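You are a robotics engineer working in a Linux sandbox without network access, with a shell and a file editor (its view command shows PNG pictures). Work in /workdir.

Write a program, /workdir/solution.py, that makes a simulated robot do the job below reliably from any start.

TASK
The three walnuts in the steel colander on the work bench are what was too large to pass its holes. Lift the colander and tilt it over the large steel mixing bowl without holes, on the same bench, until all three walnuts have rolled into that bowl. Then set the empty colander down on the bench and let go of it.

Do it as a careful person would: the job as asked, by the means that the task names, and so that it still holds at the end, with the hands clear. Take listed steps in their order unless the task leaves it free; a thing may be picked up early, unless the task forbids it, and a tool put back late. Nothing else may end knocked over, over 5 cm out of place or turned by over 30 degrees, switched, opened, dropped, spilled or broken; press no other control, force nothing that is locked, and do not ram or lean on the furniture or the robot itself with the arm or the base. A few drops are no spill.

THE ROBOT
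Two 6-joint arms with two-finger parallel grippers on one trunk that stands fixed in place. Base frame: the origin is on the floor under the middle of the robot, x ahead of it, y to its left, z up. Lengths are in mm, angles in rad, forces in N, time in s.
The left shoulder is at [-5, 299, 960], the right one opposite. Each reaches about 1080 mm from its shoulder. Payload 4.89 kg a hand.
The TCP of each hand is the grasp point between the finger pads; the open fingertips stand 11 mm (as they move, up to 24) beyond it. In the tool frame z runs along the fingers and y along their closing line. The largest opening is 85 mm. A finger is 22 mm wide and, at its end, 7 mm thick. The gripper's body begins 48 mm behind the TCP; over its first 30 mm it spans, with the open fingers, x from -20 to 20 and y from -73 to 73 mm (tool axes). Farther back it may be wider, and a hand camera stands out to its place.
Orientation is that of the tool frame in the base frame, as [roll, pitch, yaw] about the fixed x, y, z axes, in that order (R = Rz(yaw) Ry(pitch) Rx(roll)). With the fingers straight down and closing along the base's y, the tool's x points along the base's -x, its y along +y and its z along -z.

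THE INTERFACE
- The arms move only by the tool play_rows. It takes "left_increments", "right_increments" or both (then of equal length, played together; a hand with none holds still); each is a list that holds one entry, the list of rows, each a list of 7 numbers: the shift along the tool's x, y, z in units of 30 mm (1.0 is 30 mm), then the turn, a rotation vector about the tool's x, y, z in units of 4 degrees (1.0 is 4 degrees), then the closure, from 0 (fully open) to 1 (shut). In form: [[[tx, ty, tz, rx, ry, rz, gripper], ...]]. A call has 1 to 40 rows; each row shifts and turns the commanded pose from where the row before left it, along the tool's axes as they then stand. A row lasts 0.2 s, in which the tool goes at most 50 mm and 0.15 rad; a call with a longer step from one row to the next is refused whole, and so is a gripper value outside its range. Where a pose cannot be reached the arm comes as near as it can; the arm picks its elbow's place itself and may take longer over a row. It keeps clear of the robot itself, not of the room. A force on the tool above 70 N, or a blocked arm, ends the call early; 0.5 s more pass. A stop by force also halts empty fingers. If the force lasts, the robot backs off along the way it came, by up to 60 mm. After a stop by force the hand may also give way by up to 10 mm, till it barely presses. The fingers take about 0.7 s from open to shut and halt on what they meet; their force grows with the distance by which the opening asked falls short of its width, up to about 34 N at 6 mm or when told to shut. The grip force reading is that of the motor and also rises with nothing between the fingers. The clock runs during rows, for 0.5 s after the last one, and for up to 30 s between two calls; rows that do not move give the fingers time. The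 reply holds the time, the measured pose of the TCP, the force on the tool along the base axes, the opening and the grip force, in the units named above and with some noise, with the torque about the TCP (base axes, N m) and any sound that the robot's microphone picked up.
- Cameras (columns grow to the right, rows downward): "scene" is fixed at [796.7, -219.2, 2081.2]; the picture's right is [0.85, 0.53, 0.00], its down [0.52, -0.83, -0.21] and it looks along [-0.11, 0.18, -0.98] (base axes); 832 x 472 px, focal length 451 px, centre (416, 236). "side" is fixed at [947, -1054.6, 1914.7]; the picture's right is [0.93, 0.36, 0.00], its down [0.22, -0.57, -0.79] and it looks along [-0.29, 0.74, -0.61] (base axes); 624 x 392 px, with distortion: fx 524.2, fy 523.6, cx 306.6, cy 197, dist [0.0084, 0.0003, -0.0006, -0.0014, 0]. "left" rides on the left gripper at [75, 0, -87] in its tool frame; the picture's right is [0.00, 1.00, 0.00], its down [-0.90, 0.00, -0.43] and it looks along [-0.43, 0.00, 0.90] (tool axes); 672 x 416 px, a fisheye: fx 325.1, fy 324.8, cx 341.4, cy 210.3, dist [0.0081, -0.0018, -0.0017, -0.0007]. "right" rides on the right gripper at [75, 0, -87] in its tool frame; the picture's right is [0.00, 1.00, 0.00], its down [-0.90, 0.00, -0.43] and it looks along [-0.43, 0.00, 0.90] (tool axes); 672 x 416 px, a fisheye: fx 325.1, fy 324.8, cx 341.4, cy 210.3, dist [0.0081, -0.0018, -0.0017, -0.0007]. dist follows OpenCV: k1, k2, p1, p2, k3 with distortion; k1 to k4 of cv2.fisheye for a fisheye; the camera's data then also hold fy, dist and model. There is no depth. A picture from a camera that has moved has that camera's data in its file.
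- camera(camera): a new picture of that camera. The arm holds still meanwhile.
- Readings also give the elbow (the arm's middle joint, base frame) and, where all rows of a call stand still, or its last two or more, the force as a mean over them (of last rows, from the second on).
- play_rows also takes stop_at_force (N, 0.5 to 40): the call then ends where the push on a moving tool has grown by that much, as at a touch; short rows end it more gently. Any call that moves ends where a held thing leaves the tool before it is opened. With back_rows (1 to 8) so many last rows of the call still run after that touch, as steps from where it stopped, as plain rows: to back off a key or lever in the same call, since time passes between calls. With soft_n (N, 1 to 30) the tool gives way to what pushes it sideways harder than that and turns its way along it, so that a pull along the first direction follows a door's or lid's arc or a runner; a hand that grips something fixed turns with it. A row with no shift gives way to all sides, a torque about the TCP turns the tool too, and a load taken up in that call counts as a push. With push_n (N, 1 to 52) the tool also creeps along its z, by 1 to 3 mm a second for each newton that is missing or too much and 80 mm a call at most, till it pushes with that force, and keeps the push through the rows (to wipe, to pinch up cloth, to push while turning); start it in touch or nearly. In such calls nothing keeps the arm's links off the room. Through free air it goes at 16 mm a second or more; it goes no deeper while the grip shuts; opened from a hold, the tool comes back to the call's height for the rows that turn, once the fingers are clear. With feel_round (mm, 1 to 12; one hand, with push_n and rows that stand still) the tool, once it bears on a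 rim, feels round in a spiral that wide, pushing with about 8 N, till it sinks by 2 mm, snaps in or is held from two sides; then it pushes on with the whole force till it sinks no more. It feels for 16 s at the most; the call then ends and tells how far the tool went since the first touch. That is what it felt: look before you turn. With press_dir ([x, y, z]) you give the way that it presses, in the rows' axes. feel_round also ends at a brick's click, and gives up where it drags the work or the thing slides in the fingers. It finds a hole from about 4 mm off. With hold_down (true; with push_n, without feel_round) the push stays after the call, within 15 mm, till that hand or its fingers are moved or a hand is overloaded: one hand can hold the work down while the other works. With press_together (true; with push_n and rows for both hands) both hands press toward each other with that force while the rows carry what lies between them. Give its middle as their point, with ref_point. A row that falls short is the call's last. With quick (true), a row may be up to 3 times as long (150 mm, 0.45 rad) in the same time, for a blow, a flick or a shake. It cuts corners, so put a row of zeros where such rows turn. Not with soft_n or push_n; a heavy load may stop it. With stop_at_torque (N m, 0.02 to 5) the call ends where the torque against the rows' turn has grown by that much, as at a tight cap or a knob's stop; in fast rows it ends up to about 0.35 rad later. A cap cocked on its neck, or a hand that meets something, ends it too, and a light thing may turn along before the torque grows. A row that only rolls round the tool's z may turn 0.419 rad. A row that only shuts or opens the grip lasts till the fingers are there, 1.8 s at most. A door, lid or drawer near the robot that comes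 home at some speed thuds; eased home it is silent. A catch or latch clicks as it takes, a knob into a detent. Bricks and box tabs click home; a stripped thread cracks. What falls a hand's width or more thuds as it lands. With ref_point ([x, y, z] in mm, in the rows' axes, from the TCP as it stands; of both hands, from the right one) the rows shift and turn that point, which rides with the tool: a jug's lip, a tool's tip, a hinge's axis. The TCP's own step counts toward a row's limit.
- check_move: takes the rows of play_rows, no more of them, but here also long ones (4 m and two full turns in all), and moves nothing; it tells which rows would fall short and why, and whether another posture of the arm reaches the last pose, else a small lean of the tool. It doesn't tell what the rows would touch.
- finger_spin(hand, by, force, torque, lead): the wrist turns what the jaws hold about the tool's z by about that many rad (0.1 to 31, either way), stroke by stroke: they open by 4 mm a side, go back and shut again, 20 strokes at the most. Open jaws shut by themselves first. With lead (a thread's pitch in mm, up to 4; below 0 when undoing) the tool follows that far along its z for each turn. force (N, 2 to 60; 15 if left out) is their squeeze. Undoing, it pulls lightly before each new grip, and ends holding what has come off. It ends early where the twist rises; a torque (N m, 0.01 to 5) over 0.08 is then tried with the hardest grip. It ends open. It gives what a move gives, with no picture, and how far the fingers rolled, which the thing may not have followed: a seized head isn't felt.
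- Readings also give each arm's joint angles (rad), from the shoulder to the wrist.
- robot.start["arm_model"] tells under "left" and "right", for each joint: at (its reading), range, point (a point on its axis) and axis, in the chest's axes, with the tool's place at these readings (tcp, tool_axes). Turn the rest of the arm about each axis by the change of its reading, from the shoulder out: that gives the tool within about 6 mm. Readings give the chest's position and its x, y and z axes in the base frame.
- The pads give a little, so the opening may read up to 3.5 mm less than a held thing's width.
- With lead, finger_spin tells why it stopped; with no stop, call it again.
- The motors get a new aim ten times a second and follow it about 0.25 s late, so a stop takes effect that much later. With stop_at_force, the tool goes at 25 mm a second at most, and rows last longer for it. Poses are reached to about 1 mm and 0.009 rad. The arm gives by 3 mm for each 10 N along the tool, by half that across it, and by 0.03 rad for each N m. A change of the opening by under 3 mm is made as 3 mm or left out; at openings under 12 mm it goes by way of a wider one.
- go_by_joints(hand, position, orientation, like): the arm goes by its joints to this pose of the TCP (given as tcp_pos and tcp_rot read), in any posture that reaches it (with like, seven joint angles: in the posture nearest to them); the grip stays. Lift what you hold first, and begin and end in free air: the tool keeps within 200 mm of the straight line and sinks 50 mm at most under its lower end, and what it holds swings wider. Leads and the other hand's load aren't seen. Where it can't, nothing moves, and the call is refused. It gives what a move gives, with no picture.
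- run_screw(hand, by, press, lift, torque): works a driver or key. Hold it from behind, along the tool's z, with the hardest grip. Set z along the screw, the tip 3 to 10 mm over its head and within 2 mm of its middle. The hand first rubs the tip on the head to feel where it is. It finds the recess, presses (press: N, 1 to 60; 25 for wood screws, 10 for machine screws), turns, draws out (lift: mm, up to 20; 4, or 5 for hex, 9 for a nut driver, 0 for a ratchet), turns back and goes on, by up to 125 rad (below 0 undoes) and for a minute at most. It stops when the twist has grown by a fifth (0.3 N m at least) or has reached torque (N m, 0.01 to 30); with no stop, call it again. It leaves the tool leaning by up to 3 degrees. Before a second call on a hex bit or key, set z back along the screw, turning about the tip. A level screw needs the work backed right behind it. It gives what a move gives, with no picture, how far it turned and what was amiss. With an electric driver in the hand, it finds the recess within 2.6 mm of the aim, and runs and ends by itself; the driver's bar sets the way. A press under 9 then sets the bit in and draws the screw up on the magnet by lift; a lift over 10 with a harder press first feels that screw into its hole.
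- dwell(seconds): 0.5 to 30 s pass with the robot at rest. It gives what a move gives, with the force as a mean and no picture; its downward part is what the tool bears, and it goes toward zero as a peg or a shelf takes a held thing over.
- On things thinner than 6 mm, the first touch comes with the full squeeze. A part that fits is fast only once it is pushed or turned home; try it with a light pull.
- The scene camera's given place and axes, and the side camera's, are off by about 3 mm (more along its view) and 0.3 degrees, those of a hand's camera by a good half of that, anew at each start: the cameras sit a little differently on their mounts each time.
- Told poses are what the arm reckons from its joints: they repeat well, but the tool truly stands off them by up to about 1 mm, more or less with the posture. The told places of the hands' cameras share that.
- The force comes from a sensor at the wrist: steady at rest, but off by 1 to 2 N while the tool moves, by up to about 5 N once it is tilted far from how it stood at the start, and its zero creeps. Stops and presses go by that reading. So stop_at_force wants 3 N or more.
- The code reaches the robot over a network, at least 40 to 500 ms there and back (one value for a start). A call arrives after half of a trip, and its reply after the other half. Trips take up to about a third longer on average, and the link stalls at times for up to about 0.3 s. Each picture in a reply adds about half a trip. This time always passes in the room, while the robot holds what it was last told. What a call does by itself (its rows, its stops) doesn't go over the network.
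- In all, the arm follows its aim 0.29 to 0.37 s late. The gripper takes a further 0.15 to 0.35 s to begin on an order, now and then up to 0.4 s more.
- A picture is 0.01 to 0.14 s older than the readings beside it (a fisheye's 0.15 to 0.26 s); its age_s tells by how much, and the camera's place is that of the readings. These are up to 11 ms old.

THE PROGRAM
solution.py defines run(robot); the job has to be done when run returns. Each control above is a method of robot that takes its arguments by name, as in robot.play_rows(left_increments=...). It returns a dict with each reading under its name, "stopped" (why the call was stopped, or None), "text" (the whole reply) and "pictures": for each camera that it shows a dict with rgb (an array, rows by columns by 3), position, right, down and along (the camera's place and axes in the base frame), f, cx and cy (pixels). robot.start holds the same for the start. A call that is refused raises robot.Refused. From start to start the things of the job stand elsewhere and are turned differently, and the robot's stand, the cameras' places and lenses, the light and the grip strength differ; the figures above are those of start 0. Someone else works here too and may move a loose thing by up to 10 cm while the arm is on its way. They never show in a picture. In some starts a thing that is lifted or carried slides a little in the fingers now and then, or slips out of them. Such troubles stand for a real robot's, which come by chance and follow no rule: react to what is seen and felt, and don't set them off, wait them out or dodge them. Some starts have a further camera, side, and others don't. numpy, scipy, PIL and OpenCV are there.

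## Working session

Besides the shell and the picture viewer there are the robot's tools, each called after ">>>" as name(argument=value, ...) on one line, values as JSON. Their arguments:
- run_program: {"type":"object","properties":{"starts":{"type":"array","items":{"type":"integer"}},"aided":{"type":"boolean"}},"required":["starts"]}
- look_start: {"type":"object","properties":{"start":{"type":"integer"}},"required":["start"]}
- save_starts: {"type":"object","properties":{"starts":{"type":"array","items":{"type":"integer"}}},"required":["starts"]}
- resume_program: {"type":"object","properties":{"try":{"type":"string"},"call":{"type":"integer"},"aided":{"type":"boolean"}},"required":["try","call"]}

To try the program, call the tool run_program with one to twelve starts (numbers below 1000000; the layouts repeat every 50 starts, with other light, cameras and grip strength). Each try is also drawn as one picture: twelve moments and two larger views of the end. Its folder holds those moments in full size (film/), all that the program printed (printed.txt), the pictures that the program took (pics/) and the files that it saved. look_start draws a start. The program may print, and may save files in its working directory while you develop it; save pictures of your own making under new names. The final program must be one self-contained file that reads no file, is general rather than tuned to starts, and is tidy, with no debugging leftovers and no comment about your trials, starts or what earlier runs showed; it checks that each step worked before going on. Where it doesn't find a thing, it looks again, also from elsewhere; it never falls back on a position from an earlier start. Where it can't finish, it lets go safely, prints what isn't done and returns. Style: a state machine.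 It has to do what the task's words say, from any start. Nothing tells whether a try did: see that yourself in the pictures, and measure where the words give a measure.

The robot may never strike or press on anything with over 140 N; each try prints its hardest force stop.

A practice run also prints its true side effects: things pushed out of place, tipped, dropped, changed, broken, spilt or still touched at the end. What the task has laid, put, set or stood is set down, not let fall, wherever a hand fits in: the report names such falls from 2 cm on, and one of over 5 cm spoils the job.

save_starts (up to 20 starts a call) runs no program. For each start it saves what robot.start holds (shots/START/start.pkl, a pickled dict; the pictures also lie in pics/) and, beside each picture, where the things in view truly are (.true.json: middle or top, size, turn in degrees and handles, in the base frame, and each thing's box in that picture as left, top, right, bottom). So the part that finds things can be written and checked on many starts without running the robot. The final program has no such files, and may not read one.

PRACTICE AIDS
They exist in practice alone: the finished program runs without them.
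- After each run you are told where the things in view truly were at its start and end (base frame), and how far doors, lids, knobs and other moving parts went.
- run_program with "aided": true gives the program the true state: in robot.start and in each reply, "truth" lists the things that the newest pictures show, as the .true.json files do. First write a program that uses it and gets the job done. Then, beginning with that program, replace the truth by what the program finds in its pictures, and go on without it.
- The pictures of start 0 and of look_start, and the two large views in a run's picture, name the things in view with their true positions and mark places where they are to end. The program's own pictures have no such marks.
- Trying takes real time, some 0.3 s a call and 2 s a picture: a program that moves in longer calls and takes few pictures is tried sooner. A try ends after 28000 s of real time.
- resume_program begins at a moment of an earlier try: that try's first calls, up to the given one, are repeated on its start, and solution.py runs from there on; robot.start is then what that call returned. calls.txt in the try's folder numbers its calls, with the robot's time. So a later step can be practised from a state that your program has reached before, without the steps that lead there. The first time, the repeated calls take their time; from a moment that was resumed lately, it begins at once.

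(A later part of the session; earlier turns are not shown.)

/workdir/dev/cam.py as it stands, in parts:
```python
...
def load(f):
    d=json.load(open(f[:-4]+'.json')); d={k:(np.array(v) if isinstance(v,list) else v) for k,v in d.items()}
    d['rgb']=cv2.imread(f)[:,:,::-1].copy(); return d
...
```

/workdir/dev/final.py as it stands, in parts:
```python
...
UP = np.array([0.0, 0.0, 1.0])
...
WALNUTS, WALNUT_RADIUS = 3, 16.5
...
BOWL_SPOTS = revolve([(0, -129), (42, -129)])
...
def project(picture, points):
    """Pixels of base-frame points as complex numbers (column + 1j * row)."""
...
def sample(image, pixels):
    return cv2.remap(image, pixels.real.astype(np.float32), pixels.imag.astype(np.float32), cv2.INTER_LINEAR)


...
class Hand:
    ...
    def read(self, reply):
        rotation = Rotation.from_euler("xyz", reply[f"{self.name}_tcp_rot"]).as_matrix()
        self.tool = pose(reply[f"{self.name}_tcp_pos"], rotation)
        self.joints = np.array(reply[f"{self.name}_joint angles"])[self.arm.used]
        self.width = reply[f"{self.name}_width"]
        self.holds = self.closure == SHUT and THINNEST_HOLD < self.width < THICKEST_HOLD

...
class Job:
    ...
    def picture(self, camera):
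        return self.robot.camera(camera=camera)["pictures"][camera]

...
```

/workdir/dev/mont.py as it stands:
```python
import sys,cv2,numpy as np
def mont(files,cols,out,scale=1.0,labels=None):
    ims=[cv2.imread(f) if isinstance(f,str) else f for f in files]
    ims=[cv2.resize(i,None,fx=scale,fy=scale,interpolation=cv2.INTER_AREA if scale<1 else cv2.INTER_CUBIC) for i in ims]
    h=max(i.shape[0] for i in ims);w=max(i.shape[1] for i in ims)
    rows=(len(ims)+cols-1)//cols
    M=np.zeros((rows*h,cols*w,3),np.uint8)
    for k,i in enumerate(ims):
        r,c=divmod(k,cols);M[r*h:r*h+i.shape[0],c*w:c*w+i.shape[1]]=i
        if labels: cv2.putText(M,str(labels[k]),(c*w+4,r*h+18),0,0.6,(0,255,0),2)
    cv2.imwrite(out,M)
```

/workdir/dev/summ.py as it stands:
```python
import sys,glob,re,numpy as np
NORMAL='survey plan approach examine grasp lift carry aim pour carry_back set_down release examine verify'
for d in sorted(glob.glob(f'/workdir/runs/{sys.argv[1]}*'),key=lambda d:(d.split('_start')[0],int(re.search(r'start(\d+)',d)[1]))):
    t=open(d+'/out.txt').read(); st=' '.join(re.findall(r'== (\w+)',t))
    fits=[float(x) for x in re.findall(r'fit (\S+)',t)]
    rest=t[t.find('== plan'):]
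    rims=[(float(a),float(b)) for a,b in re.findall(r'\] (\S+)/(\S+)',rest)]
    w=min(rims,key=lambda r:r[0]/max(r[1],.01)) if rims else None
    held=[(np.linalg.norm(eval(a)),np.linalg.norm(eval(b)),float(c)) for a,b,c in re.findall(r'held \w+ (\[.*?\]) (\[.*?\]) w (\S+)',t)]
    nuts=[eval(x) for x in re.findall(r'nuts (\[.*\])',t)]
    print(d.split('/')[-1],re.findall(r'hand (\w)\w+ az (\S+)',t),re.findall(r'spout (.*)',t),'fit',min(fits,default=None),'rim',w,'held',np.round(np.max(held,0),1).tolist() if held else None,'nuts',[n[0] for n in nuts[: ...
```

>>> run_program(starts=[22,23,24,25,26,27,28,29,30,31,32,33])

```text
start 22: the program ran to its end; ended at 86 s after 54 calls; force stops 0; side effects: none; picture: runs/013_start22/film.png
truly, at the start (base frame, mm): colander middle [780.0, -250.0, 972.0], turned 0.0 degrees; mixer bowl middle [740.0, 219.0, 985.0], turned 102.0 degrees; walnut middle [804.0, -235.0, 945.0], turned -90.0 degrees; walnut middle [748.0, -237.0, 944.0], turned -88.0 degrees; walnut middle [784.0, -275.0, 945.0], turned -87.0 degrees
truly, at the end (base frame, mm): colander middle [786.0, -249.0, 972.0], turned 3.0 degrees; mixer bowl middle [740.0, 219.0, 985.0], turned 102.0 degrees; walnut middle [726.0, 192.0, 930.0], turned 61.0 degrees; walnut middle [711.0, 216.0, 936.0], turned 33.0 degrees; walnut middle [740.0, 229.0, 929.0], turned -175.0 degrees
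truly, parts that move: waffle iron switch slides from 0 (shut) to 12 (open) mm: 0 at the start, 0 to 0 on the way, 0 at the end; top baking drawer slides from 0 (shut) to 430 (open) mm: 0 at the start, 0 to 0 on the way, 0 at the end; frother button slides from 0 (shut) to 3 (open) mm: -0 at the start, -0 to -0 on the way, -0 at the end; top coffee drawer slides from 0 (shut) to 430 (open) mm: 0 at the start, 0 to 0 on the way, 0 at the end; egg boiler lid turns from 0 (shut) to 105 (open) degrees: -0 at the start, -0 to -0 on the way, -0 at the end
Done: the walnuts are in the bowl and the empty colander stands on the bench.

start 23: the program ran to its end; ended at 70 s after 54 calls; force stops 0; side effects: none; picture: runs/013_start23/film.png
truly, at the start (base frame, mm): colander middle [730.0, -150.0, 972.0], turned 0.0 degrees; mixer bowl middle [722.0, 203.0, 985.0], turned -94.0 degrees; walnut middle [754.0, -136.0, 945.0], turned -90.0 degrees; walnut middle [698.0, -137.0, 944.0], turned -88.0 degrees; walnut middle [734.0, -175.0, 945.0], turned -87.0 degrees
truly, at the end (base frame, mm): colander middle [728.0, -151.0, 972.0], turned 0.0 degrees; mixer bowl middle [722.0, 203.0, 985.0], turned -94.0 degrees; walnut middle [699.0, 232.0, 929.0], turned 21.0 degrees; walnut middle [738.0, 200.0, 928.0], turned -60.0 degrees; walnut middle [723.0, 249.0, 931.0], turned -70.0 degrees
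truly, parts that move: waffle iron switch slides from 0 (shut) to 12 (open) mm: 0 at the start, 0 to 0 on the way, 0 at the end; top baking drawer slides from 0 (shut) to 430 (open) mm: 0 at the start, 0 to 0 on the way, 0 at the end; egg boiler switch slides from 0 (shut) to 12 (open) mm: 0 at the start, 0 to 0 on the way, 0 at the end; egg boiler lid turns from 0 (shut) to 105 (open) degrees: -0 at the start, -0 to -0 on the way, -0 at the end
Done: the walnuts are in the bowl and the empty colander stands on the bench.

start 24: the program ran to its end; ended at 100 s after 54 calls; force stops 0; side effects: none; picture: runs/013_start24/film.png
truly, at the start (base frame, mm): colander middle [730.0, -250.0, 972.0], turned 0.0 degrees; mixer bowl middle [710.0, 97.0, 985.0], turned 61.0 degrees; walnut middle [754.0, -236.0, 945.0], turned -90.0 degrees; walnut middle [698.0, -237.0, 944.0], turned -88.0 degrees; walnut middle [734.0, -275.0, 945.0], turned -87.0 degrees
truly, at the end (base frame, mm): colander middle [726.0, -248.0, 972.0], turned 0.0 degrees; mixer bowl middle [710.0, 97.0, 985.0], turned 61.0 degrees; walnut middle [698.0, 118.0, 932.0], turned 40.0 degrees; walnut middle [723.0, 60.0, 931.0], turned 100.0 degrees; walnut middle [728.0, 101.0, 933.0], turned -96.0 degrees
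truly, parts that move: waffle iron switch slides from 0 (shut) to 12 (open) mm: 0 at the start, 0 to 0 on the way, 0 at the end; egg boiler switch slides from 0 (shut) to 12 (open) mm: 0 at the start, 0 to 0 on the way, 0 at the end; egg boiler lid turns from 0 (shut) to 105 (open) degrees: -0 at the start, -0 to -0 on the way, -0 at the end
Done: the walnuts are in the bowl and the empty colander stands on the bench.

start 25: the program ran to its end; ended at 83 s after 54 calls; force stops 0; side effects: none; picture: runs/013_start25/film.png
truly, at the start (base frame, mm): colander middle [780.0, -200.0, 972.0], turned 0.0 degrees; mixer bowl middle [741.0, 71.0, 985.0], turned -86.0 degrees; walnut middle [804.0, -186.0, 945.0], turned -90.0 degrees; walnut middle [748.0, -187.0, 944.0], turned -88.0 degrees; walnut middle [784.0, -225.0, 945.0], turned -87.0 degrees
truly, at the end (base frame, mm): colander middle [780.0, -203.0, 972.0], turned -1.0 degrees; mixer bowl middle [741.0, 71.0, 985.0], turned -86.0 degrees; walnut middle [720.0, 114.0, 931.0], turned 111.0 degrees; walnut middle [749.0, 109.0, 928.0], turned -82.0 degrees; walnut middle [726.0, 64.0, 929.0], turned 172.0 degrees
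truly, parts that move: top coffee drawer slides from 0 (shut) to 430 (open) mm: 0 at the start, 0 to 0 on the way, 0 at the end; waffle iron switch slides from 0 (shut) to 12 (open) mm: 0 at the start, 0 to 0 on the way, 0 at the end; egg boiler switch slides from 0 (shut) to 12 (open) mm: 0 at the start, 0 to 0 on the way, 0 at the end; egg boiler lid turns from 0 (shut) to 105 (open) degrees: -0 at the start, -0 to -0 on the way, -0 at the end
Done: the walnuts are in the bowl and the empty colander stands on the bench.

start 26: the program ran to its end; ended at 87 s after 54 calls; force stops 0; side effects: none; picture: runs/013_start26/film.png
truly, at the start (base frame, mm): colander middle [780.0, -250.0, 972.0], turned 0.0 degrees; mixer bowl middle [789.0, 204.0, 985.0], turned 95.0 degrees; walnut middle [804.0, -236.0, 945.0], turned -90.0 degrees; walnut middle [748.0, -237.0, 944.0], turned -88.0 degrees; walnut middle [784.0, -275.0, 945.0], turned -87.0 degrees
truly, at the end (base frame, mm): colander middle [777.0, -250.0, 972.0], turned -2.0 degrees; mixer bowl middle [789.0, 204.0, 985.0], turned 95.0 degrees; walnut middle [810.0, 180.0, 925.0], turned 61.0 degrees; walnut middle [764.0, 186.0, 929.0], turned 69.0 degrees; walnut middle [781.0, 158.0, 930.0], turned 2.0 degrees
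truly, parts that move: waffle iron switch slides from 0 (shut) to 12 (open) mm: 0 at the start, 0 to 0 on the way, 0 at the end; top coffee drawer slides from 0 (shut) to 430 (open) mm: 0 at the start, 0 to 0 on the way, 0 at the end; egg boiler switch slides from 0 (shut) to 12 (open) mm: 0 at the start, 0 to 0 on the way, 0 at the end; egg boiler lid turns from 0 (shut) to 105 (open) degrees: -0 at the start, -0 to -0 on the way, -0 at the end
Done: the walnuts are in the bowl and the empty colander stands on the bench.

start 27: the program ran to its end; ended at 72 s after 54 calls; force stops 0; side effects: none; picture: runs/013_start27/film.png
truly, at the start (base frame, mm): colander middle [680.0, -150.0, 972.0], turned 0.0 degrees; mixer bowl middle [657.0, 217.0, 985.0], turned 4.0 degrees; walnut middle [704.0, -136.0, 945.0], turned -90.0 degrees; walnut middle [648.0, -137.0, 944.0], turned -88.0 degrees; walnut middle [684.0, -175.0, 945.0], turned -87.0 degrees
truly, at the end (base frame, mm): colander middle [675.0, -149.0, 972.0], turned -1.0 degrees; mixer bowl middle [657.0, 217.0, 985.0], turned 4.0 degrees; walnut middle [638.0, 191.0, 929.0], turned 49.0 degrees; walnut middle [630.0, 216.0, 928.0], turned -6.0 degrees; walnut middle [639.0, 244.0, 931.0], turned -170.0 degrees
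truly, parts that move: waffle iron switch slides from 0 (shut) to 12 (open) mm: 0 at the start, 0 to 0 on the way, 0 at the end; top baking drawer slides from 0 (shut) to 430 (open) mm: 0 at the start, 0 to 0 on the way, 0 at the end; egg boiler switch slides from 0 (shut) to 12 (open) mm: 0 at the start, 0 to 0 on the way, 0 at the end; egg boiler lid turns from 0 (shut) to 105 (open) degrees: -0 at the start, -0 to -0 on the way, -0 at the end
Done: the walnuts are in the bowl and the empty colander stands on the bench.

start 28: the program ran to its end; ended at 89 s after 65 calls; force stops 0; side effects: none; picture: runs/013_start28/film.png
truly, at the start (base frame, mm): colander middle [730.0, -200.0, 972.0], turned 0.0 degrees; mixer bowl middle [713.0, 147.0, 985.0], turned 73.0 degrees; walnut middle [754.0, -186.0, 945.0], turned -90.0 degrees; walnut middle [698.0, -187.0, 944.0], turned -88.0 degrees; walnut middle [734.0, -225.0, 945.0], turned -87.0 degrees
truly, at the end (base frame, mm): colander middle [774.0, -113.0, 972.0], turned -1.0 degrees; mixer bowl middle [713.0, 147.0, 985.0], turned 73.0 degrees; walnut middle [719.0, 164.0, 934.0], turned 46.0 degrees; walnut middle [731.0, 127.0, 929.0], turned -60.0 degrees; walnut middle [713.0, 101.0, 931.0], turned 56.0 degrees
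truly, parts that move: waffle iron switch slides from 0 (shut) to 12 (open) mm: 0 at the start, 0 to 0 on the way, 0 at the end; egg boiler switch slides from 0 (shut) to 12 (open) mm: 0 at the start, 0 to 0 on the way, 0 at the end; egg boiler lid turns from 0 (shut) to 105 (open) degrees: -0 at the start, -0 to -0 on the way, -0 at the end; top baking drawer slides from 0 (shut) to 430 (open) mm: 0 at the start, 0 to 0 on the way, 0 at the end
Done: the walnuts are in the bowl and the empty colander stands on the bench.

start 29: the program ran to its end; ended at 101 s after 54 calls; force stops 0; side effects: none; picture: runs/013_start29/film.png
truly, at the start (base frame, mm): colander middle [730.0, -150.0, 972.0], turned 0.0 degrees; mixer bowl middle [700.0, 246.0, 985.0], turned 1.0 degrees; walnut middle [754.0, -136.0, 945.0], turned -90.0 degrees; walnut middle [698.0, -137.0, 944.0], turned -88.0 degrees; walnut middle [734.0, -175.0, 945.0], turned -87.0 degrees
truly, at the end (base frame, mm): colander middle [725.0, -147.0, 972.0], turned -1.0 degrees; mixer bowl middle [700.0, 246.0, 985.0], turned 1.0 degrees; walnut middle [668.0, 269.0, 929.0], turned -90.0 degrees; walnut middle [701.0, 259.0, 929.0], turned 146.0 degrees; walnut middle [707.0, 229.0, 932.0], turned 57.0 degrees
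truly, parts that move: waffle iron switch slides from 0 (shut) to 12 (open) mm: 0 at the start, 0 to 0 on the way, 0 at the end; top baking drawer slides from 0 (shut) to 430 (open) mm: 0 at the start, 0 to 0 on the way, 0 at the end; egg boiler switch slides from 0 (shut) to 12 (open) mm: 0 at the start, 0 to 0 on the way, 0 at the end; egg boiler lid turns from 0 (shut) to 105 (open) degrees: -0 at the start, -0 to -0 on the way, -0 at the end
Done: the walnuts are in the bowl and the empty colander stands on the bench.

start 30: the program ran to its end; ended at 91 s after 54 calls; force stops 0; side effects: none; picture: runs/013_start30/film.png
truly, at the start (base frame, mm): colander middle [730.0, -200.0, 972.0], turned 0.0 degrees; mixer bowl middle [719.0, 184.0, 985.0], turned -98.0 degrees; walnut middle [754.0, -186.0, 945.0], turned -90.0 degrees; walnut middle [698.0, -187.0, 944.0], turned -88.0 degrees; walnut middle [734.0, -225.0, 945.0], turned -87.0 degrees
truly, at the end (base frame, mm): colander middle [728.0, -201.0, 972.0], turned -2.0 degrees; mixer bowl middle [719.0, 184.0, 985.0], turned -98.0 degrees; walnut middle [722.0, 229.0, 930.0], turned -150.0 degrees; walnut middle [700.0, 203.0, 929.0], turned -30.0 degrees; walnut middle [750.0, 203.0, 930.0], turned 171.0 degrees
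truly, parts that move: waffle iron switch slides from 0 (shut) to 12 (open) mm: 0 at the start, 0 to 0 on the way, 0 at the end; top baking drawer slides from 0 (shut) to 430 (open) mm: 0 at the start, 0 to 0 on the way, 0 at the end; frother button slides from 0 (shut) to 3 (open) mm: -0 at the start, -0 to -0 on the way, -0 at the end; egg boiler switch slides from 0 (shut) to 12 (open) mm: 0 at the start, 0 to 0 on the way, 0 at the end; egg boiler lid turns from 0 (shut) to 105 (open) degrees: -0 at the start, -0 to -0 on the way, -0 at the end
Done: the walnuts are in the bowl and the empty colander stands on the bench.

start 31: the program ran to its end; ended at 77 s after 54 calls; force stops 0; side effects: none; picture: runs/013_start31/film.png
truly, at the start (base frame, mm): colander middle [680.0, -250.0, 972.0], turned 0.0 degrees; mixer bowl middle [678.0, 184.0, 985.0], turned -176.0 degrees; walnut middle [704.0, -236.0, 945.0], turned -90.0 degrees; walnut middle [648.0, -237.0, 944.0], turned -88.0 degrees; walnut middle [684.0, -275.0, 945.0], turned -87.0 degrees
truly, at the end (base frame, mm): colander middle [678.0, -251.0, 972.0], turned -1.0 degrees; mixer bowl middle [678.0, 184.0, 985.0], turned -176.0 degrees; walnut middle [689.0, 213.0, 926.0], turned -56.0 degrees; walnut middle [709.0, 158.0, 928.0], turned 41.0 degrees; walnut middle [717.0, 192.0, 930.0], turned -68.0 degrees
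truly, parts that move: top baking drawer slides from 0 (shut) to 430 (open) mm: 0 at the start, 0 to 0 on the way, 0 at the end; frother button slides from 0 (shut) to 3 (open) mm: -0 at the start, -0 to -0 on the way, -0 at the end; egg boiler lid turns from 0 (shut) to 105 (open) degrees: -0 at the start, -0 to -0 on the way, -0 at the end; egg boiler switch slides from 0 (shut) to 12 (open) mm: 0 at the start, 0 to 0 on the way, 0 at the end; waffle iron switch slides from 0 (shut) to 12 (open) mm: 0 at the start, 0 to 0 on the way, 0 at the end
Done: the walnuts are in the bowl and the empty colander stands on the bench.

start 32: the program ran to its end; ended at 112 s after 65 calls; force stops 0; side effects: none; picture: runs/013_start32/film.png
truly, at the start (base frame, mm): colander middle [730.0, -150.0, 972.0], turned 0.0 degrees; mixer bowl middle [686.0, 309.0, 985.0], turned 180.0 degrees; walnut middle [754.0, -136.0, 945.0], turned -90.0 degrees; walnut middle [698.0, -137.0, 944.0], turned -88.0 degrees; walnut middle [734.0, -175.0, 945.0], turned -87.0 degrees
truly, at the end (base frame, mm): colander middle [727.0, -151.0, 972.0], turned -2.0 degrees; mixer bowl middle [686.0, 309.0, 985.0], turned 180.0 degrees; walnut middle [720.0, 287.0, 930.0], turned 131.0 degrees; walnut middle [691.0, 278.0, 932.0], turned -4.0 degrees; walnut middle [732.0, 313.0, 929.0], turned 106.0 degrees
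truly, parts that move: waffle iron switch slides from 0 (shut) to 12 (open) mm: 0 at the start, 0 to 0 on the way, 0 at the end; top baking drawer slides from 0 (shut) to 430 (open) mm: 0 at the start, 0 to 0 on the way, 0 at the end; frother button slides from 0 (shut) to 3 (open) mm: -0 at the start, -0 to -0 on the way, -0 at the end; egg boiler lid turns from 0 (shut) to 105 (open) degrees: -0 at the start, -0 to -0 on the way, -0 at the end; egg boiler switch slides from 0 (shut) to 12 (open) mm: 0 at the start, 0 to 0 on the way, 0 at the end
Cannot see all the walnuts in the bowl.
Not done: the colander was emptied, and 2 of 3 walnuts were seen in the bowl.

start 33: the program ran to its end; ended at 90 s after 54 calls; force stops 0; side effects: none; picture: runs/013_start33/film.png
truly, at the start (base frame, mm): colander middle [780.0, -200.0, 972.0], turned 0.0 degrees; mixer bowl middle [756.0, 64.0, 985.0], turned -17.0 degrees; walnut middle [804.0, -186.0, 945.0], turned -90.0 degrees; walnut middle [748.0, -187.0, 944.0], turned -88.0 degrees; walnut middle [784.0, -225.0, 945.0], turned -87.0 degrees
truly, at the end (base frame, mm): colander middle [781.0, -206.0, 972.0], turned 0.0 degrees; mixer bowl middle [756.0, 64.0, 985.0], turned -17.0 degrees; walnut middle [755.0, 65.0, 934.0], turned 37.0 degrees; walnut middle [724.0, 55.0, 928.0], turned 91.0 degrees; walnut middle [732.0, 87.0, 931.0], turned 140.0 degrees
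truly, parts that move: top coffee drawer slides from 0 (shut) to 430 (open) mm: 0 at the start, 0 to 0 on the way, 0 at the end; waffle iron switch slides from 0 (shut) to 12 (open) mm: 0 at the start, 0 to 0 on the way, 0 at the end; egg boiler switch slides from 0 (shut) to 12 (open) mm: 0 at the start, 0 to 0 on the way, 0 at the end
Done: the walnuts are in the bowl and the empty colander stands on the bench.
```

```bash
cd /workdir/dev; python3 summ.py 013
```

```text
013_start22 [('l', '110')] ['[-110.0, -151.0]'] fit 0.19 rim (0.88, 0.43) held [5.9, 10.5, 4.8] nuts [0.18, 0.12] [0.64, 0.19] 
013_start23 [('l', '110')] ['[-90.0, -150.0]'] fit 0.24 rim (0.83, 0.32) held [2.2, 2.3, 4.4] nuts [0.12, 0.1] [0.76, 0.15] 
013_start24 [('l', '130')] ['[-90.0, -152.0]'] fit 0.26 rim (0.64, 0.34) held [4.8, 2.7, 4.3] nuts [0.17, 0.1] [0.65, 0.47] 
013_start25 [('l', '150')] ['[-70.0, -151.0]'] fit 0.24 rim (0.72, 0.38) held [2.2, 1.0, 4.3] nuts [0.14, 0.12] [0.84, 0.19] 
013_start26 [('l', '130')] ['[-90.0, -152.0]'] fit 0.27 rim (0.54, 0.29) held [3.0, 1.5, 4.4] nuts [0.14, 0.11] [1.07, 0.05] 
013_start27 [('l', '110')] ['[-90.0, -152.0]'] fit 0.27 rim (0.84, 0.32) held [3.8, 3.0, 3.9] nuts [0.1, 0.13] [0.55, 0.23] 
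013_start28 [('l', '130'), ('l', '150')] ['[-90.0, -152.0]'] fit 0.27 rim (0.38, 0.37) held [2.7, 2.1, 4.4] nuts [0.18, 0.17] [0.83, 0.22] 
      survey plan approach examine grasp lift carry aim pour carry_back set_down release examine recover survey plan approach examine verify
013_start29 [('l', '110')] ['[-90.0, -151.0]'] fit 0.25 rim (0.99, 0.37) held [4.5, 2.3, 4.7] nuts [0.14, 0.15] [0.91, 0.07] 
013_start30 [('l', '110')] ['[-90.0, -151.0]'] fit 0.24 rim (0.67, 0.35) held [2.0, 1.3, 4.3] nuts [0.27, 0.11] [0.73, 0.14] 
013_start31 [('l', '110')] ['[-90.0, -151.0]'] fit 0.23 rim (0.67, 0.31) held [3.4, 1.0, 4.1] nuts [0.11, 0.11] [0.46, 0.32] 
013_start32 [('l', '110')] ['[-70.0, -150.0]'] fit 0.23 rim (0.63, 0.34) held [2.5, 2.4, 4.5] nuts [0.32, 0.12, 0.95, 0.99] [0.21, 0.08] 
      survey plan approach examine grasp lift carry aim pour carry_back set_down release examine verify give_up
013_start33 [('l', '150')] ['[-70.0, -151.0]'] fit 0.23 rim (1.1, 0.42) held [3.6, 1.9, 4.8] nuts [0.23, 0.17] [0.51, 0.08] 
```

```bash
cd /workdir/dev; sed -n '/== set_down/,$p' ../runs/013_start28/out.txt | cut -c1-130 | grep -v 'R118.*\(975\|1005\|1065\|1095\)'; grep nuts ../runs/013_start32/out.txt; python3 - <<'EOF'
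import glob,pickle
from mont import *
d='../runs/013_start28'; log=pickle.load(open(d+'/log.pkl','rb')); fs=[f for f in sorted(glob.glob(d+'/pics/*.png')) if '/000' not in f]
S=[(f,f"{e['state']} {e['cam']} {e['t']}") for e,f in zip(log,fs) if e['t']>55 and e['cam']!='right'][:6]
F=sorted(glob.glob('../runs/013_start32/pics/*left.png'))[-3:]
mont([s[0] for s in S]+[cv2.resize((255*(cv2.imread(f)/255)**.5).astype('u1')[20:228,170:506],None,fx=2,fy=2) for f in F],3,'m1.png',0.62,[s[1] for s in S]+['32']*3)
EOF
```

```text
== set_down t=50.1
   left t=57.9 at [662.0, -118.0, 1020.0] err [0.6, 0.3] F [0.1, -0.6, -2.5] T [0.42, 0.27, 0.03] w 4.4  
   left t=60.9 at [663.0, -117.0, 1004.0] err [13.0, 0.5] F [-0.4, -0.2, -1.4] T [0.33, 0.16, 0.04] w 4.4 stopped in row 12 (left 
== release t=60.9
   left t=62.6 at [663.0, -118.0, 1004.0] err [1.0, 0.5] F [-0.6, -0.1, 0.1] T [0.05, -0.08, 0.03] w 42.9  
   left t=64.8 at [647.0, -96.0, 1100.0] err [0.8, 0.1] F [0.1, -0.2, 0.2] T [0.04, 0.03, 0.01] w 42.9  
== examine t=64.8
   rim R118 [755.0, -151.0, 1032.0] 0.88/0.84
   standing [731.0, -199.0, 1032.0] yaw 0 tilt 0 bowl [711.0, 126.0, 1057.0] cpu 0.1
== recover t=64.8
   left t=70.4 at [538.0, 480.0, 1380.0] err [2.3, 0.5] F [0.0, -1.1, 0.8] T [0.19, 0.02, 0.05] w 42.9  
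== survey t=70.4
   rim R118 [776.0, -116.0, 1035.0] 1.48/0.44
   rim R100 [708.0, 129.0, 1060.0] 1.60/0.49
   standing [776.0, -116.0, 1035.0] yaw -1 tilt 0 bowl [708.0, 129.0, 1060.0] cpu 1.6
== plan t=70.4
   hand left az 150 cpu 0.3
== approach t=70.4
   right t=73.9 at [541.0, -480.0, 1380.0] err [1.0, 0.4] F [-0.2, -1.3, -1.0] T [0.24, 0.0, -0.04] w 43.1  
   left t=78.8 at [659.0, -45.0, 1100.0] err [3.7, 0.7] F [-0.3, -0.8, 0.2] T [0.13, -0.02, 0.04] w 42.9  
== examine t=78.8
   rim R118 [773.0, -111.0, 1035.0] 1.58/0.30
   fit 0.55 [0.2, -0.1, -0.2, 0.0, -0.0, 0.0]
   rim R100 [710.0, 127.0, 1058.0] 0.94/0.32
   nuts [0.17, 0.13, 0.12, 0.1, 0.1]
   standing [774.0, -112.0, 1033.0] yaw -1 tilt 0 bowl [710.0, 127.0, 1058.0] cpu 0.3
== verify t=78.8
   left t=80.9 at [648.0, -37.0, 1148.0] err [1.6, 0.3] F [0.4, -0.7, -0.5] T [0.1, 0.05, 0.02] w 42.9  
   left t=84.5 at [692.0, 135.0, 1168.0] err [0.7, 0.2] F [-0.6, -1.4, -0.2] T [0.2, -0.1, 0.04] w 42.9  
   rim R100 [710.0, 131.0, 1058.0] 1.36/0.31
   nuts [1.28, 0.84, 0.83, 0.22, 0.15]
   left t=88.5 at [540.0, 480.0, 1380.0] err [0.7, 0.3] F [-1.0, -0.5, 0.3] T [0.12, -0.12, 0.1] w 42.9  
   nuts [0.32, 0.1, 0.1, 0.07, 0.05]
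   nuts [0.12, 0.08, 0.08, 0.07, 0.06]
   nuts [0.95, 0.87, 0.16, 0.09, 0.07]
   nuts [0.99, 0.96, 0.18, 0.1, 0.07]
   nuts [1.01, 0.72, 0.21, 0.08, 0.04]
```

View /workdir/dev/m1.png

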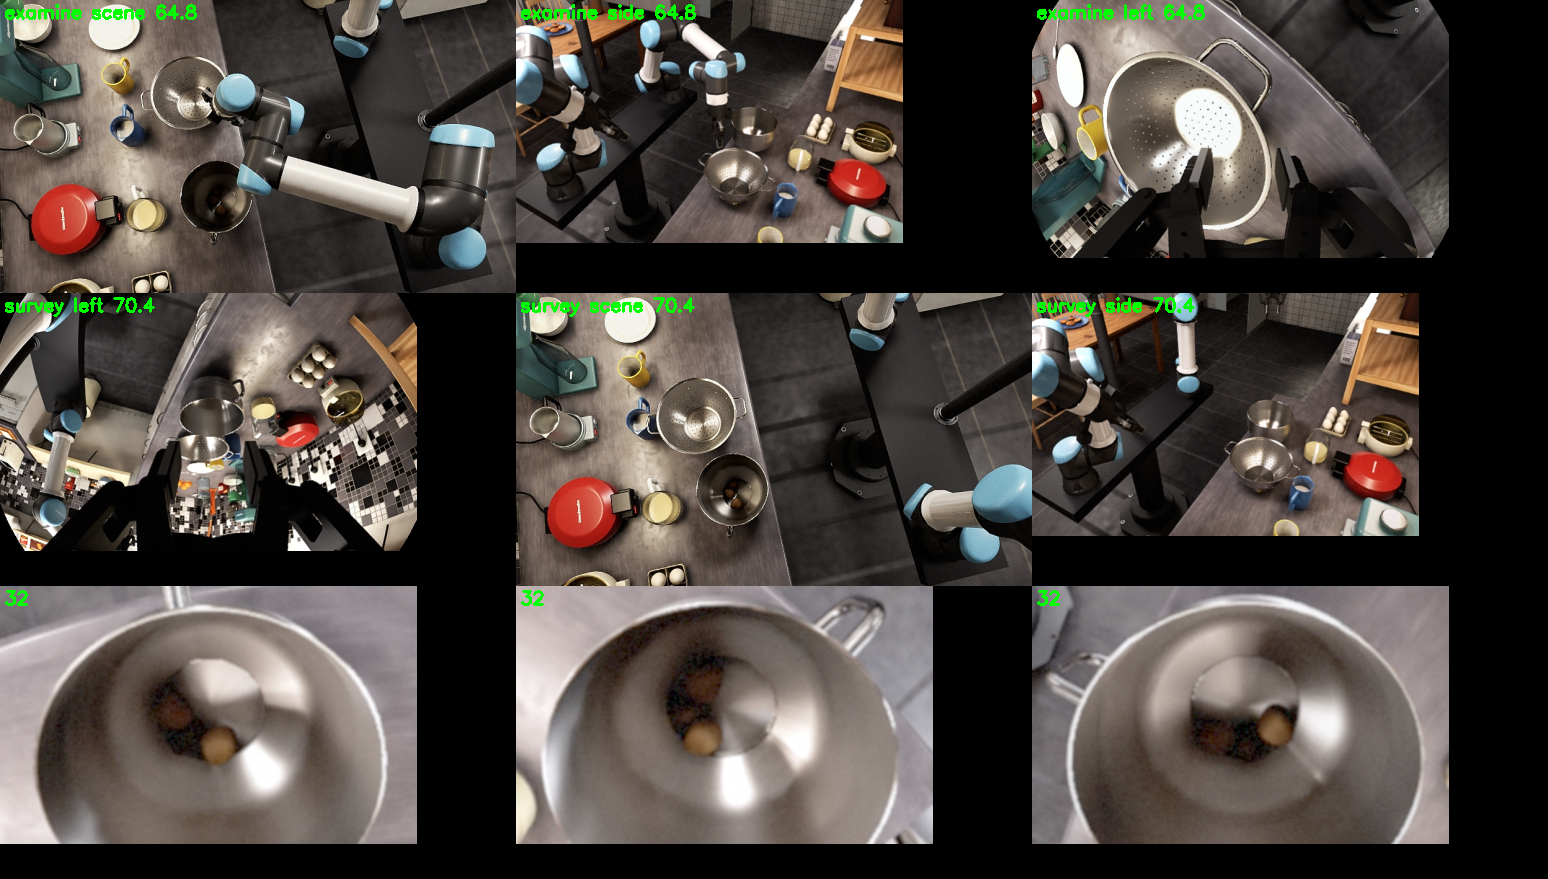

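```bash
cd /workdir/dev; cat > t_nut3.py <<'EOF'
import glob,re,sys,pickle
exec(open('t_nut.py').read().split('L=[]')[0])
L=[];lab=[]
for d in ['../runs/013_start32','../runs/013_start31','../runs/012_start18']:
    t=open(d+'/out.txt').read(); log=pickle.load(open(d+'/log.pkl','rb')); fs=[f for f in sorted(glob.glob(d+'/pics/*.png')) if '/000' not in f]
    b=np.array(eval(re.findall(r'R100 (\[.*?\])',t)[-1])); n=0
    for e,f in zip(log,fs):
        if (e['state'],e['cam']) in(('carry_back','scene'),('carry_back','side'),('verify','left'),('verify','scene'),('pour','left')) and n<6:
            p=load(f); n+=1; c=project(p,b-129*UP); r=80*p['f']/np.linalg.norm(b-129*UP-p['position'])
            M=np.array([[110/r,0,110-110/r*c.real],[0,110/r,110-110/r*c.imag]])
            L.append((255*(cv2.warpAffine(p['rgb'][:,:,::-1].copy(),M,(220,220),flags=cv2.INTER_CUBIC)/255)**.45).astype('u1')); lab.append(e['state'][:6]+' '+e['cam'])
mont(L,6,'m1.png',1,lab)
EOF
python3 t_nut3.py
```

```text
(no output)
```

View /workdir/dev/m1.png

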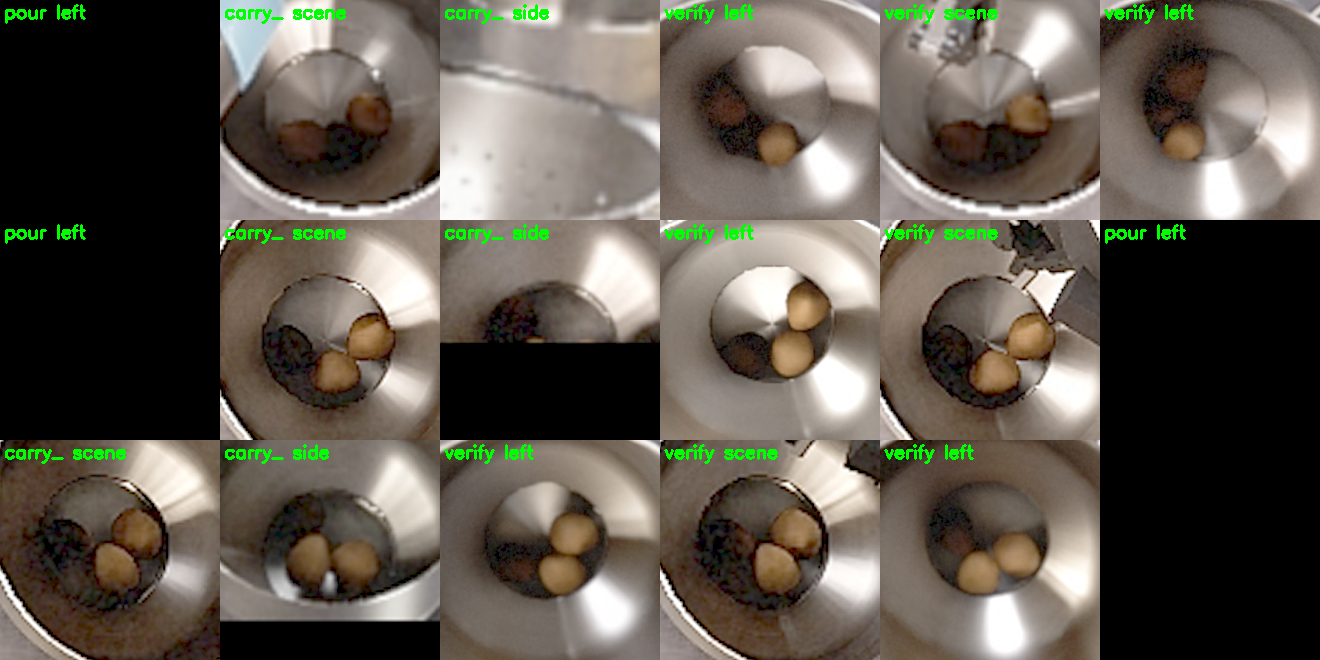

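```bash
cd /workdir/dev; cat > t_nut4.py <<'EOF'
import glob,re,sys
from final import *
from cam import load
np.set_printoptions(precision=2,suppress=True,linewidth=200)
def det(picture,spots,o1,o2,rin,nms,q):
    colour = cv2.GaussianBlur(picture["rgb"].astype(np.float32), (0, 0), 2)
    warmth = np.log((colour[..., 0]+o1) / (colour[..., 2]+o2))
    pixels = project(picture, spots)[:, None]
    size = WALNUT_RADIUS * picture["f"] / np.linalg.norm(spots - picture["position"], axis=1)[:, None]
    circle = np.exp(2j * np.pi * np.arange(16) / 16)
    inside = sample(warmth, pixels + size * np.r_[0.2 * circle[::4], rin * circle])
    around = sample(warmth,pixels + 1.4 * size * circle)
    contrast = np.quantile(inside, q, axis=1) - np.maximum(np.quantile(around, 0.3, axis=1), np.median(around))
    out=[]
    for _ in range(4):
        b=contrast.argmax(); out.append(float(contrast[b])); contrast[np.abs(pixels - pixels[b])[:, 0] < nms * size[b]] = -9
    return out
D=[]
for d in sorted(glob.glob('../runs/01[1-9]*')):
    t=open(d+'/out.txt').read(); t=t[t.rfind('== verify'):]
    B=[np.array(eval(x)) for x in re.findall(r'R100 (\[.*?\])',t)]
    D+=[(load(f),BOWL_SPOTS+b) for b,f in zip(B,sorted(glob.glob(d+'/pics/*left.png'))[-len(B):])]
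for o in((2,2),(3,1),(4,2),(4,1),(6,2)):
  for rest in((.5,1.4,.25),(.65,1.5,.15)):
    A=np.array([det(p,s,*o,*rest) for p,s in D]); print(o,rest,'third',np.sort(A[:,2])[:7],'fourth',np.sort(A[:,3])[::-1][:7])
print(len(D))
EOF
python3 t_nut4.py
```

```text
(2, 2) (0.5, 1.4, 0.25) third [0.17 0.19 0.2  0.45 0.48 0.51 0.52] fourth [0.48 0.48 0.47 0.4  0.3  0.25 0.25]
(2, 2) (0.65, 1.5, 0.15) third [0.02 0.04 0.05 0.07 0.09 0.11 0.11] fourth [0.24 0.23 0.17 0.1  0.09 0.09 0.08]
(3, 1) (0.5, 1.4, 0.25) third [0.36 0.42 0.43 0.47 0.48 0.56 0.61] fourth [0.7  0.65 0.62 0.55 0.52 0.42 0.41]
(3, 1) (0.65, 1.5, 0.15) third [0.04 0.19 0.22 0.28 0.3  0.31 0.38] fourth [0.24 0.21 0.18 0.16 0.15 0.1  0.1 ]
(4, 2) (0.5, 1.4, 0.25) third [0.27 0.28 0.32 0.41 0.44 0.46 0.53] fourth [0.6  0.53 0.5  0.47 0.38 0.34 0.33]
(4, 2) (0.65, 1.5, 0.15) third [0.07 0.1  0.11 0.15 0.24 0.24 0.25] fourth [0.26 0.24 0.21 0.2  0.14 0.11 0.1 ]
(4, 1) (0.5, 1.4, 0.25) third [0.38 0.42 0.45 0.52 0.55 0.56 0.6 ] fourth [0.72 0.68 0.64 0.57 0.52 0.49 0.47]
(4, 1) (0.65, 1.5, 0.15) third [0.12 0.21 0.23 0.32 0.34 0.38 0.49] fourth [0.25 0.19 0.19 0.18 0.18 0.16 0.11]
(6, 2) (0.5, 1.4, 0.25) third [0.37 0.38 0.4  0.45 0.45 0.49 0.49] fourth [0.67 0.62 0.55 0.51 0.43 0.42 0.39]
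(6, 2) (0.65, 1.5, 0.15) third [0.05 0.08 0.16 0.19 0.26 0.32 0.32] fourth [0.43 0.24 0.17 0.16 0.13 0.12 0.1 ]
29
```

```bash
cd /workdir/dev; cat > t_nut5.py <<'EOF'
exec(open('t_nut4.py').read().split('for o in(')[0])
import pickle
for o in((3,1),(4,1)):
  for rest in((.5,1.7,.25),(.55,1.6,.2),(.55,1.7,.25),(.6,1.6,.25),(.6,1.7,.3),(.7,1.6,.3)):
    A=np.array([det(p,s,*o,*rest) for p,s in D]); print(o,rest,'third',np.sort(A[:,2])[:6],np.argsort(A[:,2])[:4],'fourth',np.sort(A[:,3])[::-1][:5])
EOF
python3 t_nut5.py
```

```text
(3, 1) (0.5, 1.7, 0.25) third [0.33 0.35 0.39 0.42 0.48 0.56] [26 25 10 28] fourth [0.28 0.28 0.23 0.21 0.21]
(3, 1) (0.55, 1.6, 0.2) third [0.33 0.33 0.34 0.36 0.44 0.5 ] [26 10 25 28] fourth [0.61 0.42 0.36 0.27 0.21]
(3, 1) (0.55, 1.7, 0.25) third [0.34 0.35 0.36 0.37 0.45 0.55] [26 25 10 28] fourth [0.3  0.19 0.18 0.17 0.12]
(3, 1) (0.6, 1.6, 0.25) third [0.25 0.3  0.33 0.35 0.41 0.48] [25 10 28 26] fourth [0.38 0.35 0.3  0.28 0.24]
(3, 1) (0.6, 1.7, 0.3) third [0.25 0.31 0.36 0.36 0.46 0.54] [25 10 28 26] fourth [0.45 0.33 0.18 0.17 0.13]
(3, 1) (0.7, 1.6, 0.3) third [0.05 0.24 0.34 0.36 0.44 0.45] [10 25 28 26] fourth [0.5  0.28 0.22 0.19 0.18]
(4, 1) (0.5, 1.7, 0.25) third [0.25 0.38 0.44 0.45 0.55 0.56] [10 28 25 26] fourth [0.55 0.3  0.25 0.23 0.22]
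(4, 1) (0.55, 1.6, 0.2) third [0.3  0.34 0.39 0.42 0.46 0.51] [10 28 25 26] fourth [0.45 0.44 0.29 0.22 0.19]
(4, 1) (0.55, 1.7, 0.25) third [0.35 0.36 0.41 0.45 0.49 0.54] [10 28 25 26] fourth [0.35 0.22 0.19 0.19 0.16]
(4, 1) (0.6, 1.6, 0.25) third [0.29 0.31 0.32 0.43 0.46 0.51] [25 10 28 26] fourth [0.46 0.43 0.31 0.27 0.27]
(4, 1) (0.6, 1.7, 0.3) third [0.28 0.33 0.36 0.45 0.48 0.49] [25 10 28 26] fourth [0.44 0.34 0.27 0.19 0.17]
(4, 1) (0.7, 1.6, 0.3) third [0.27 0.3  0.32 0.42 0.43 0.45] [10 25 28  9] fourth [0.52 0.44 0.33 0.28 0.19]
```

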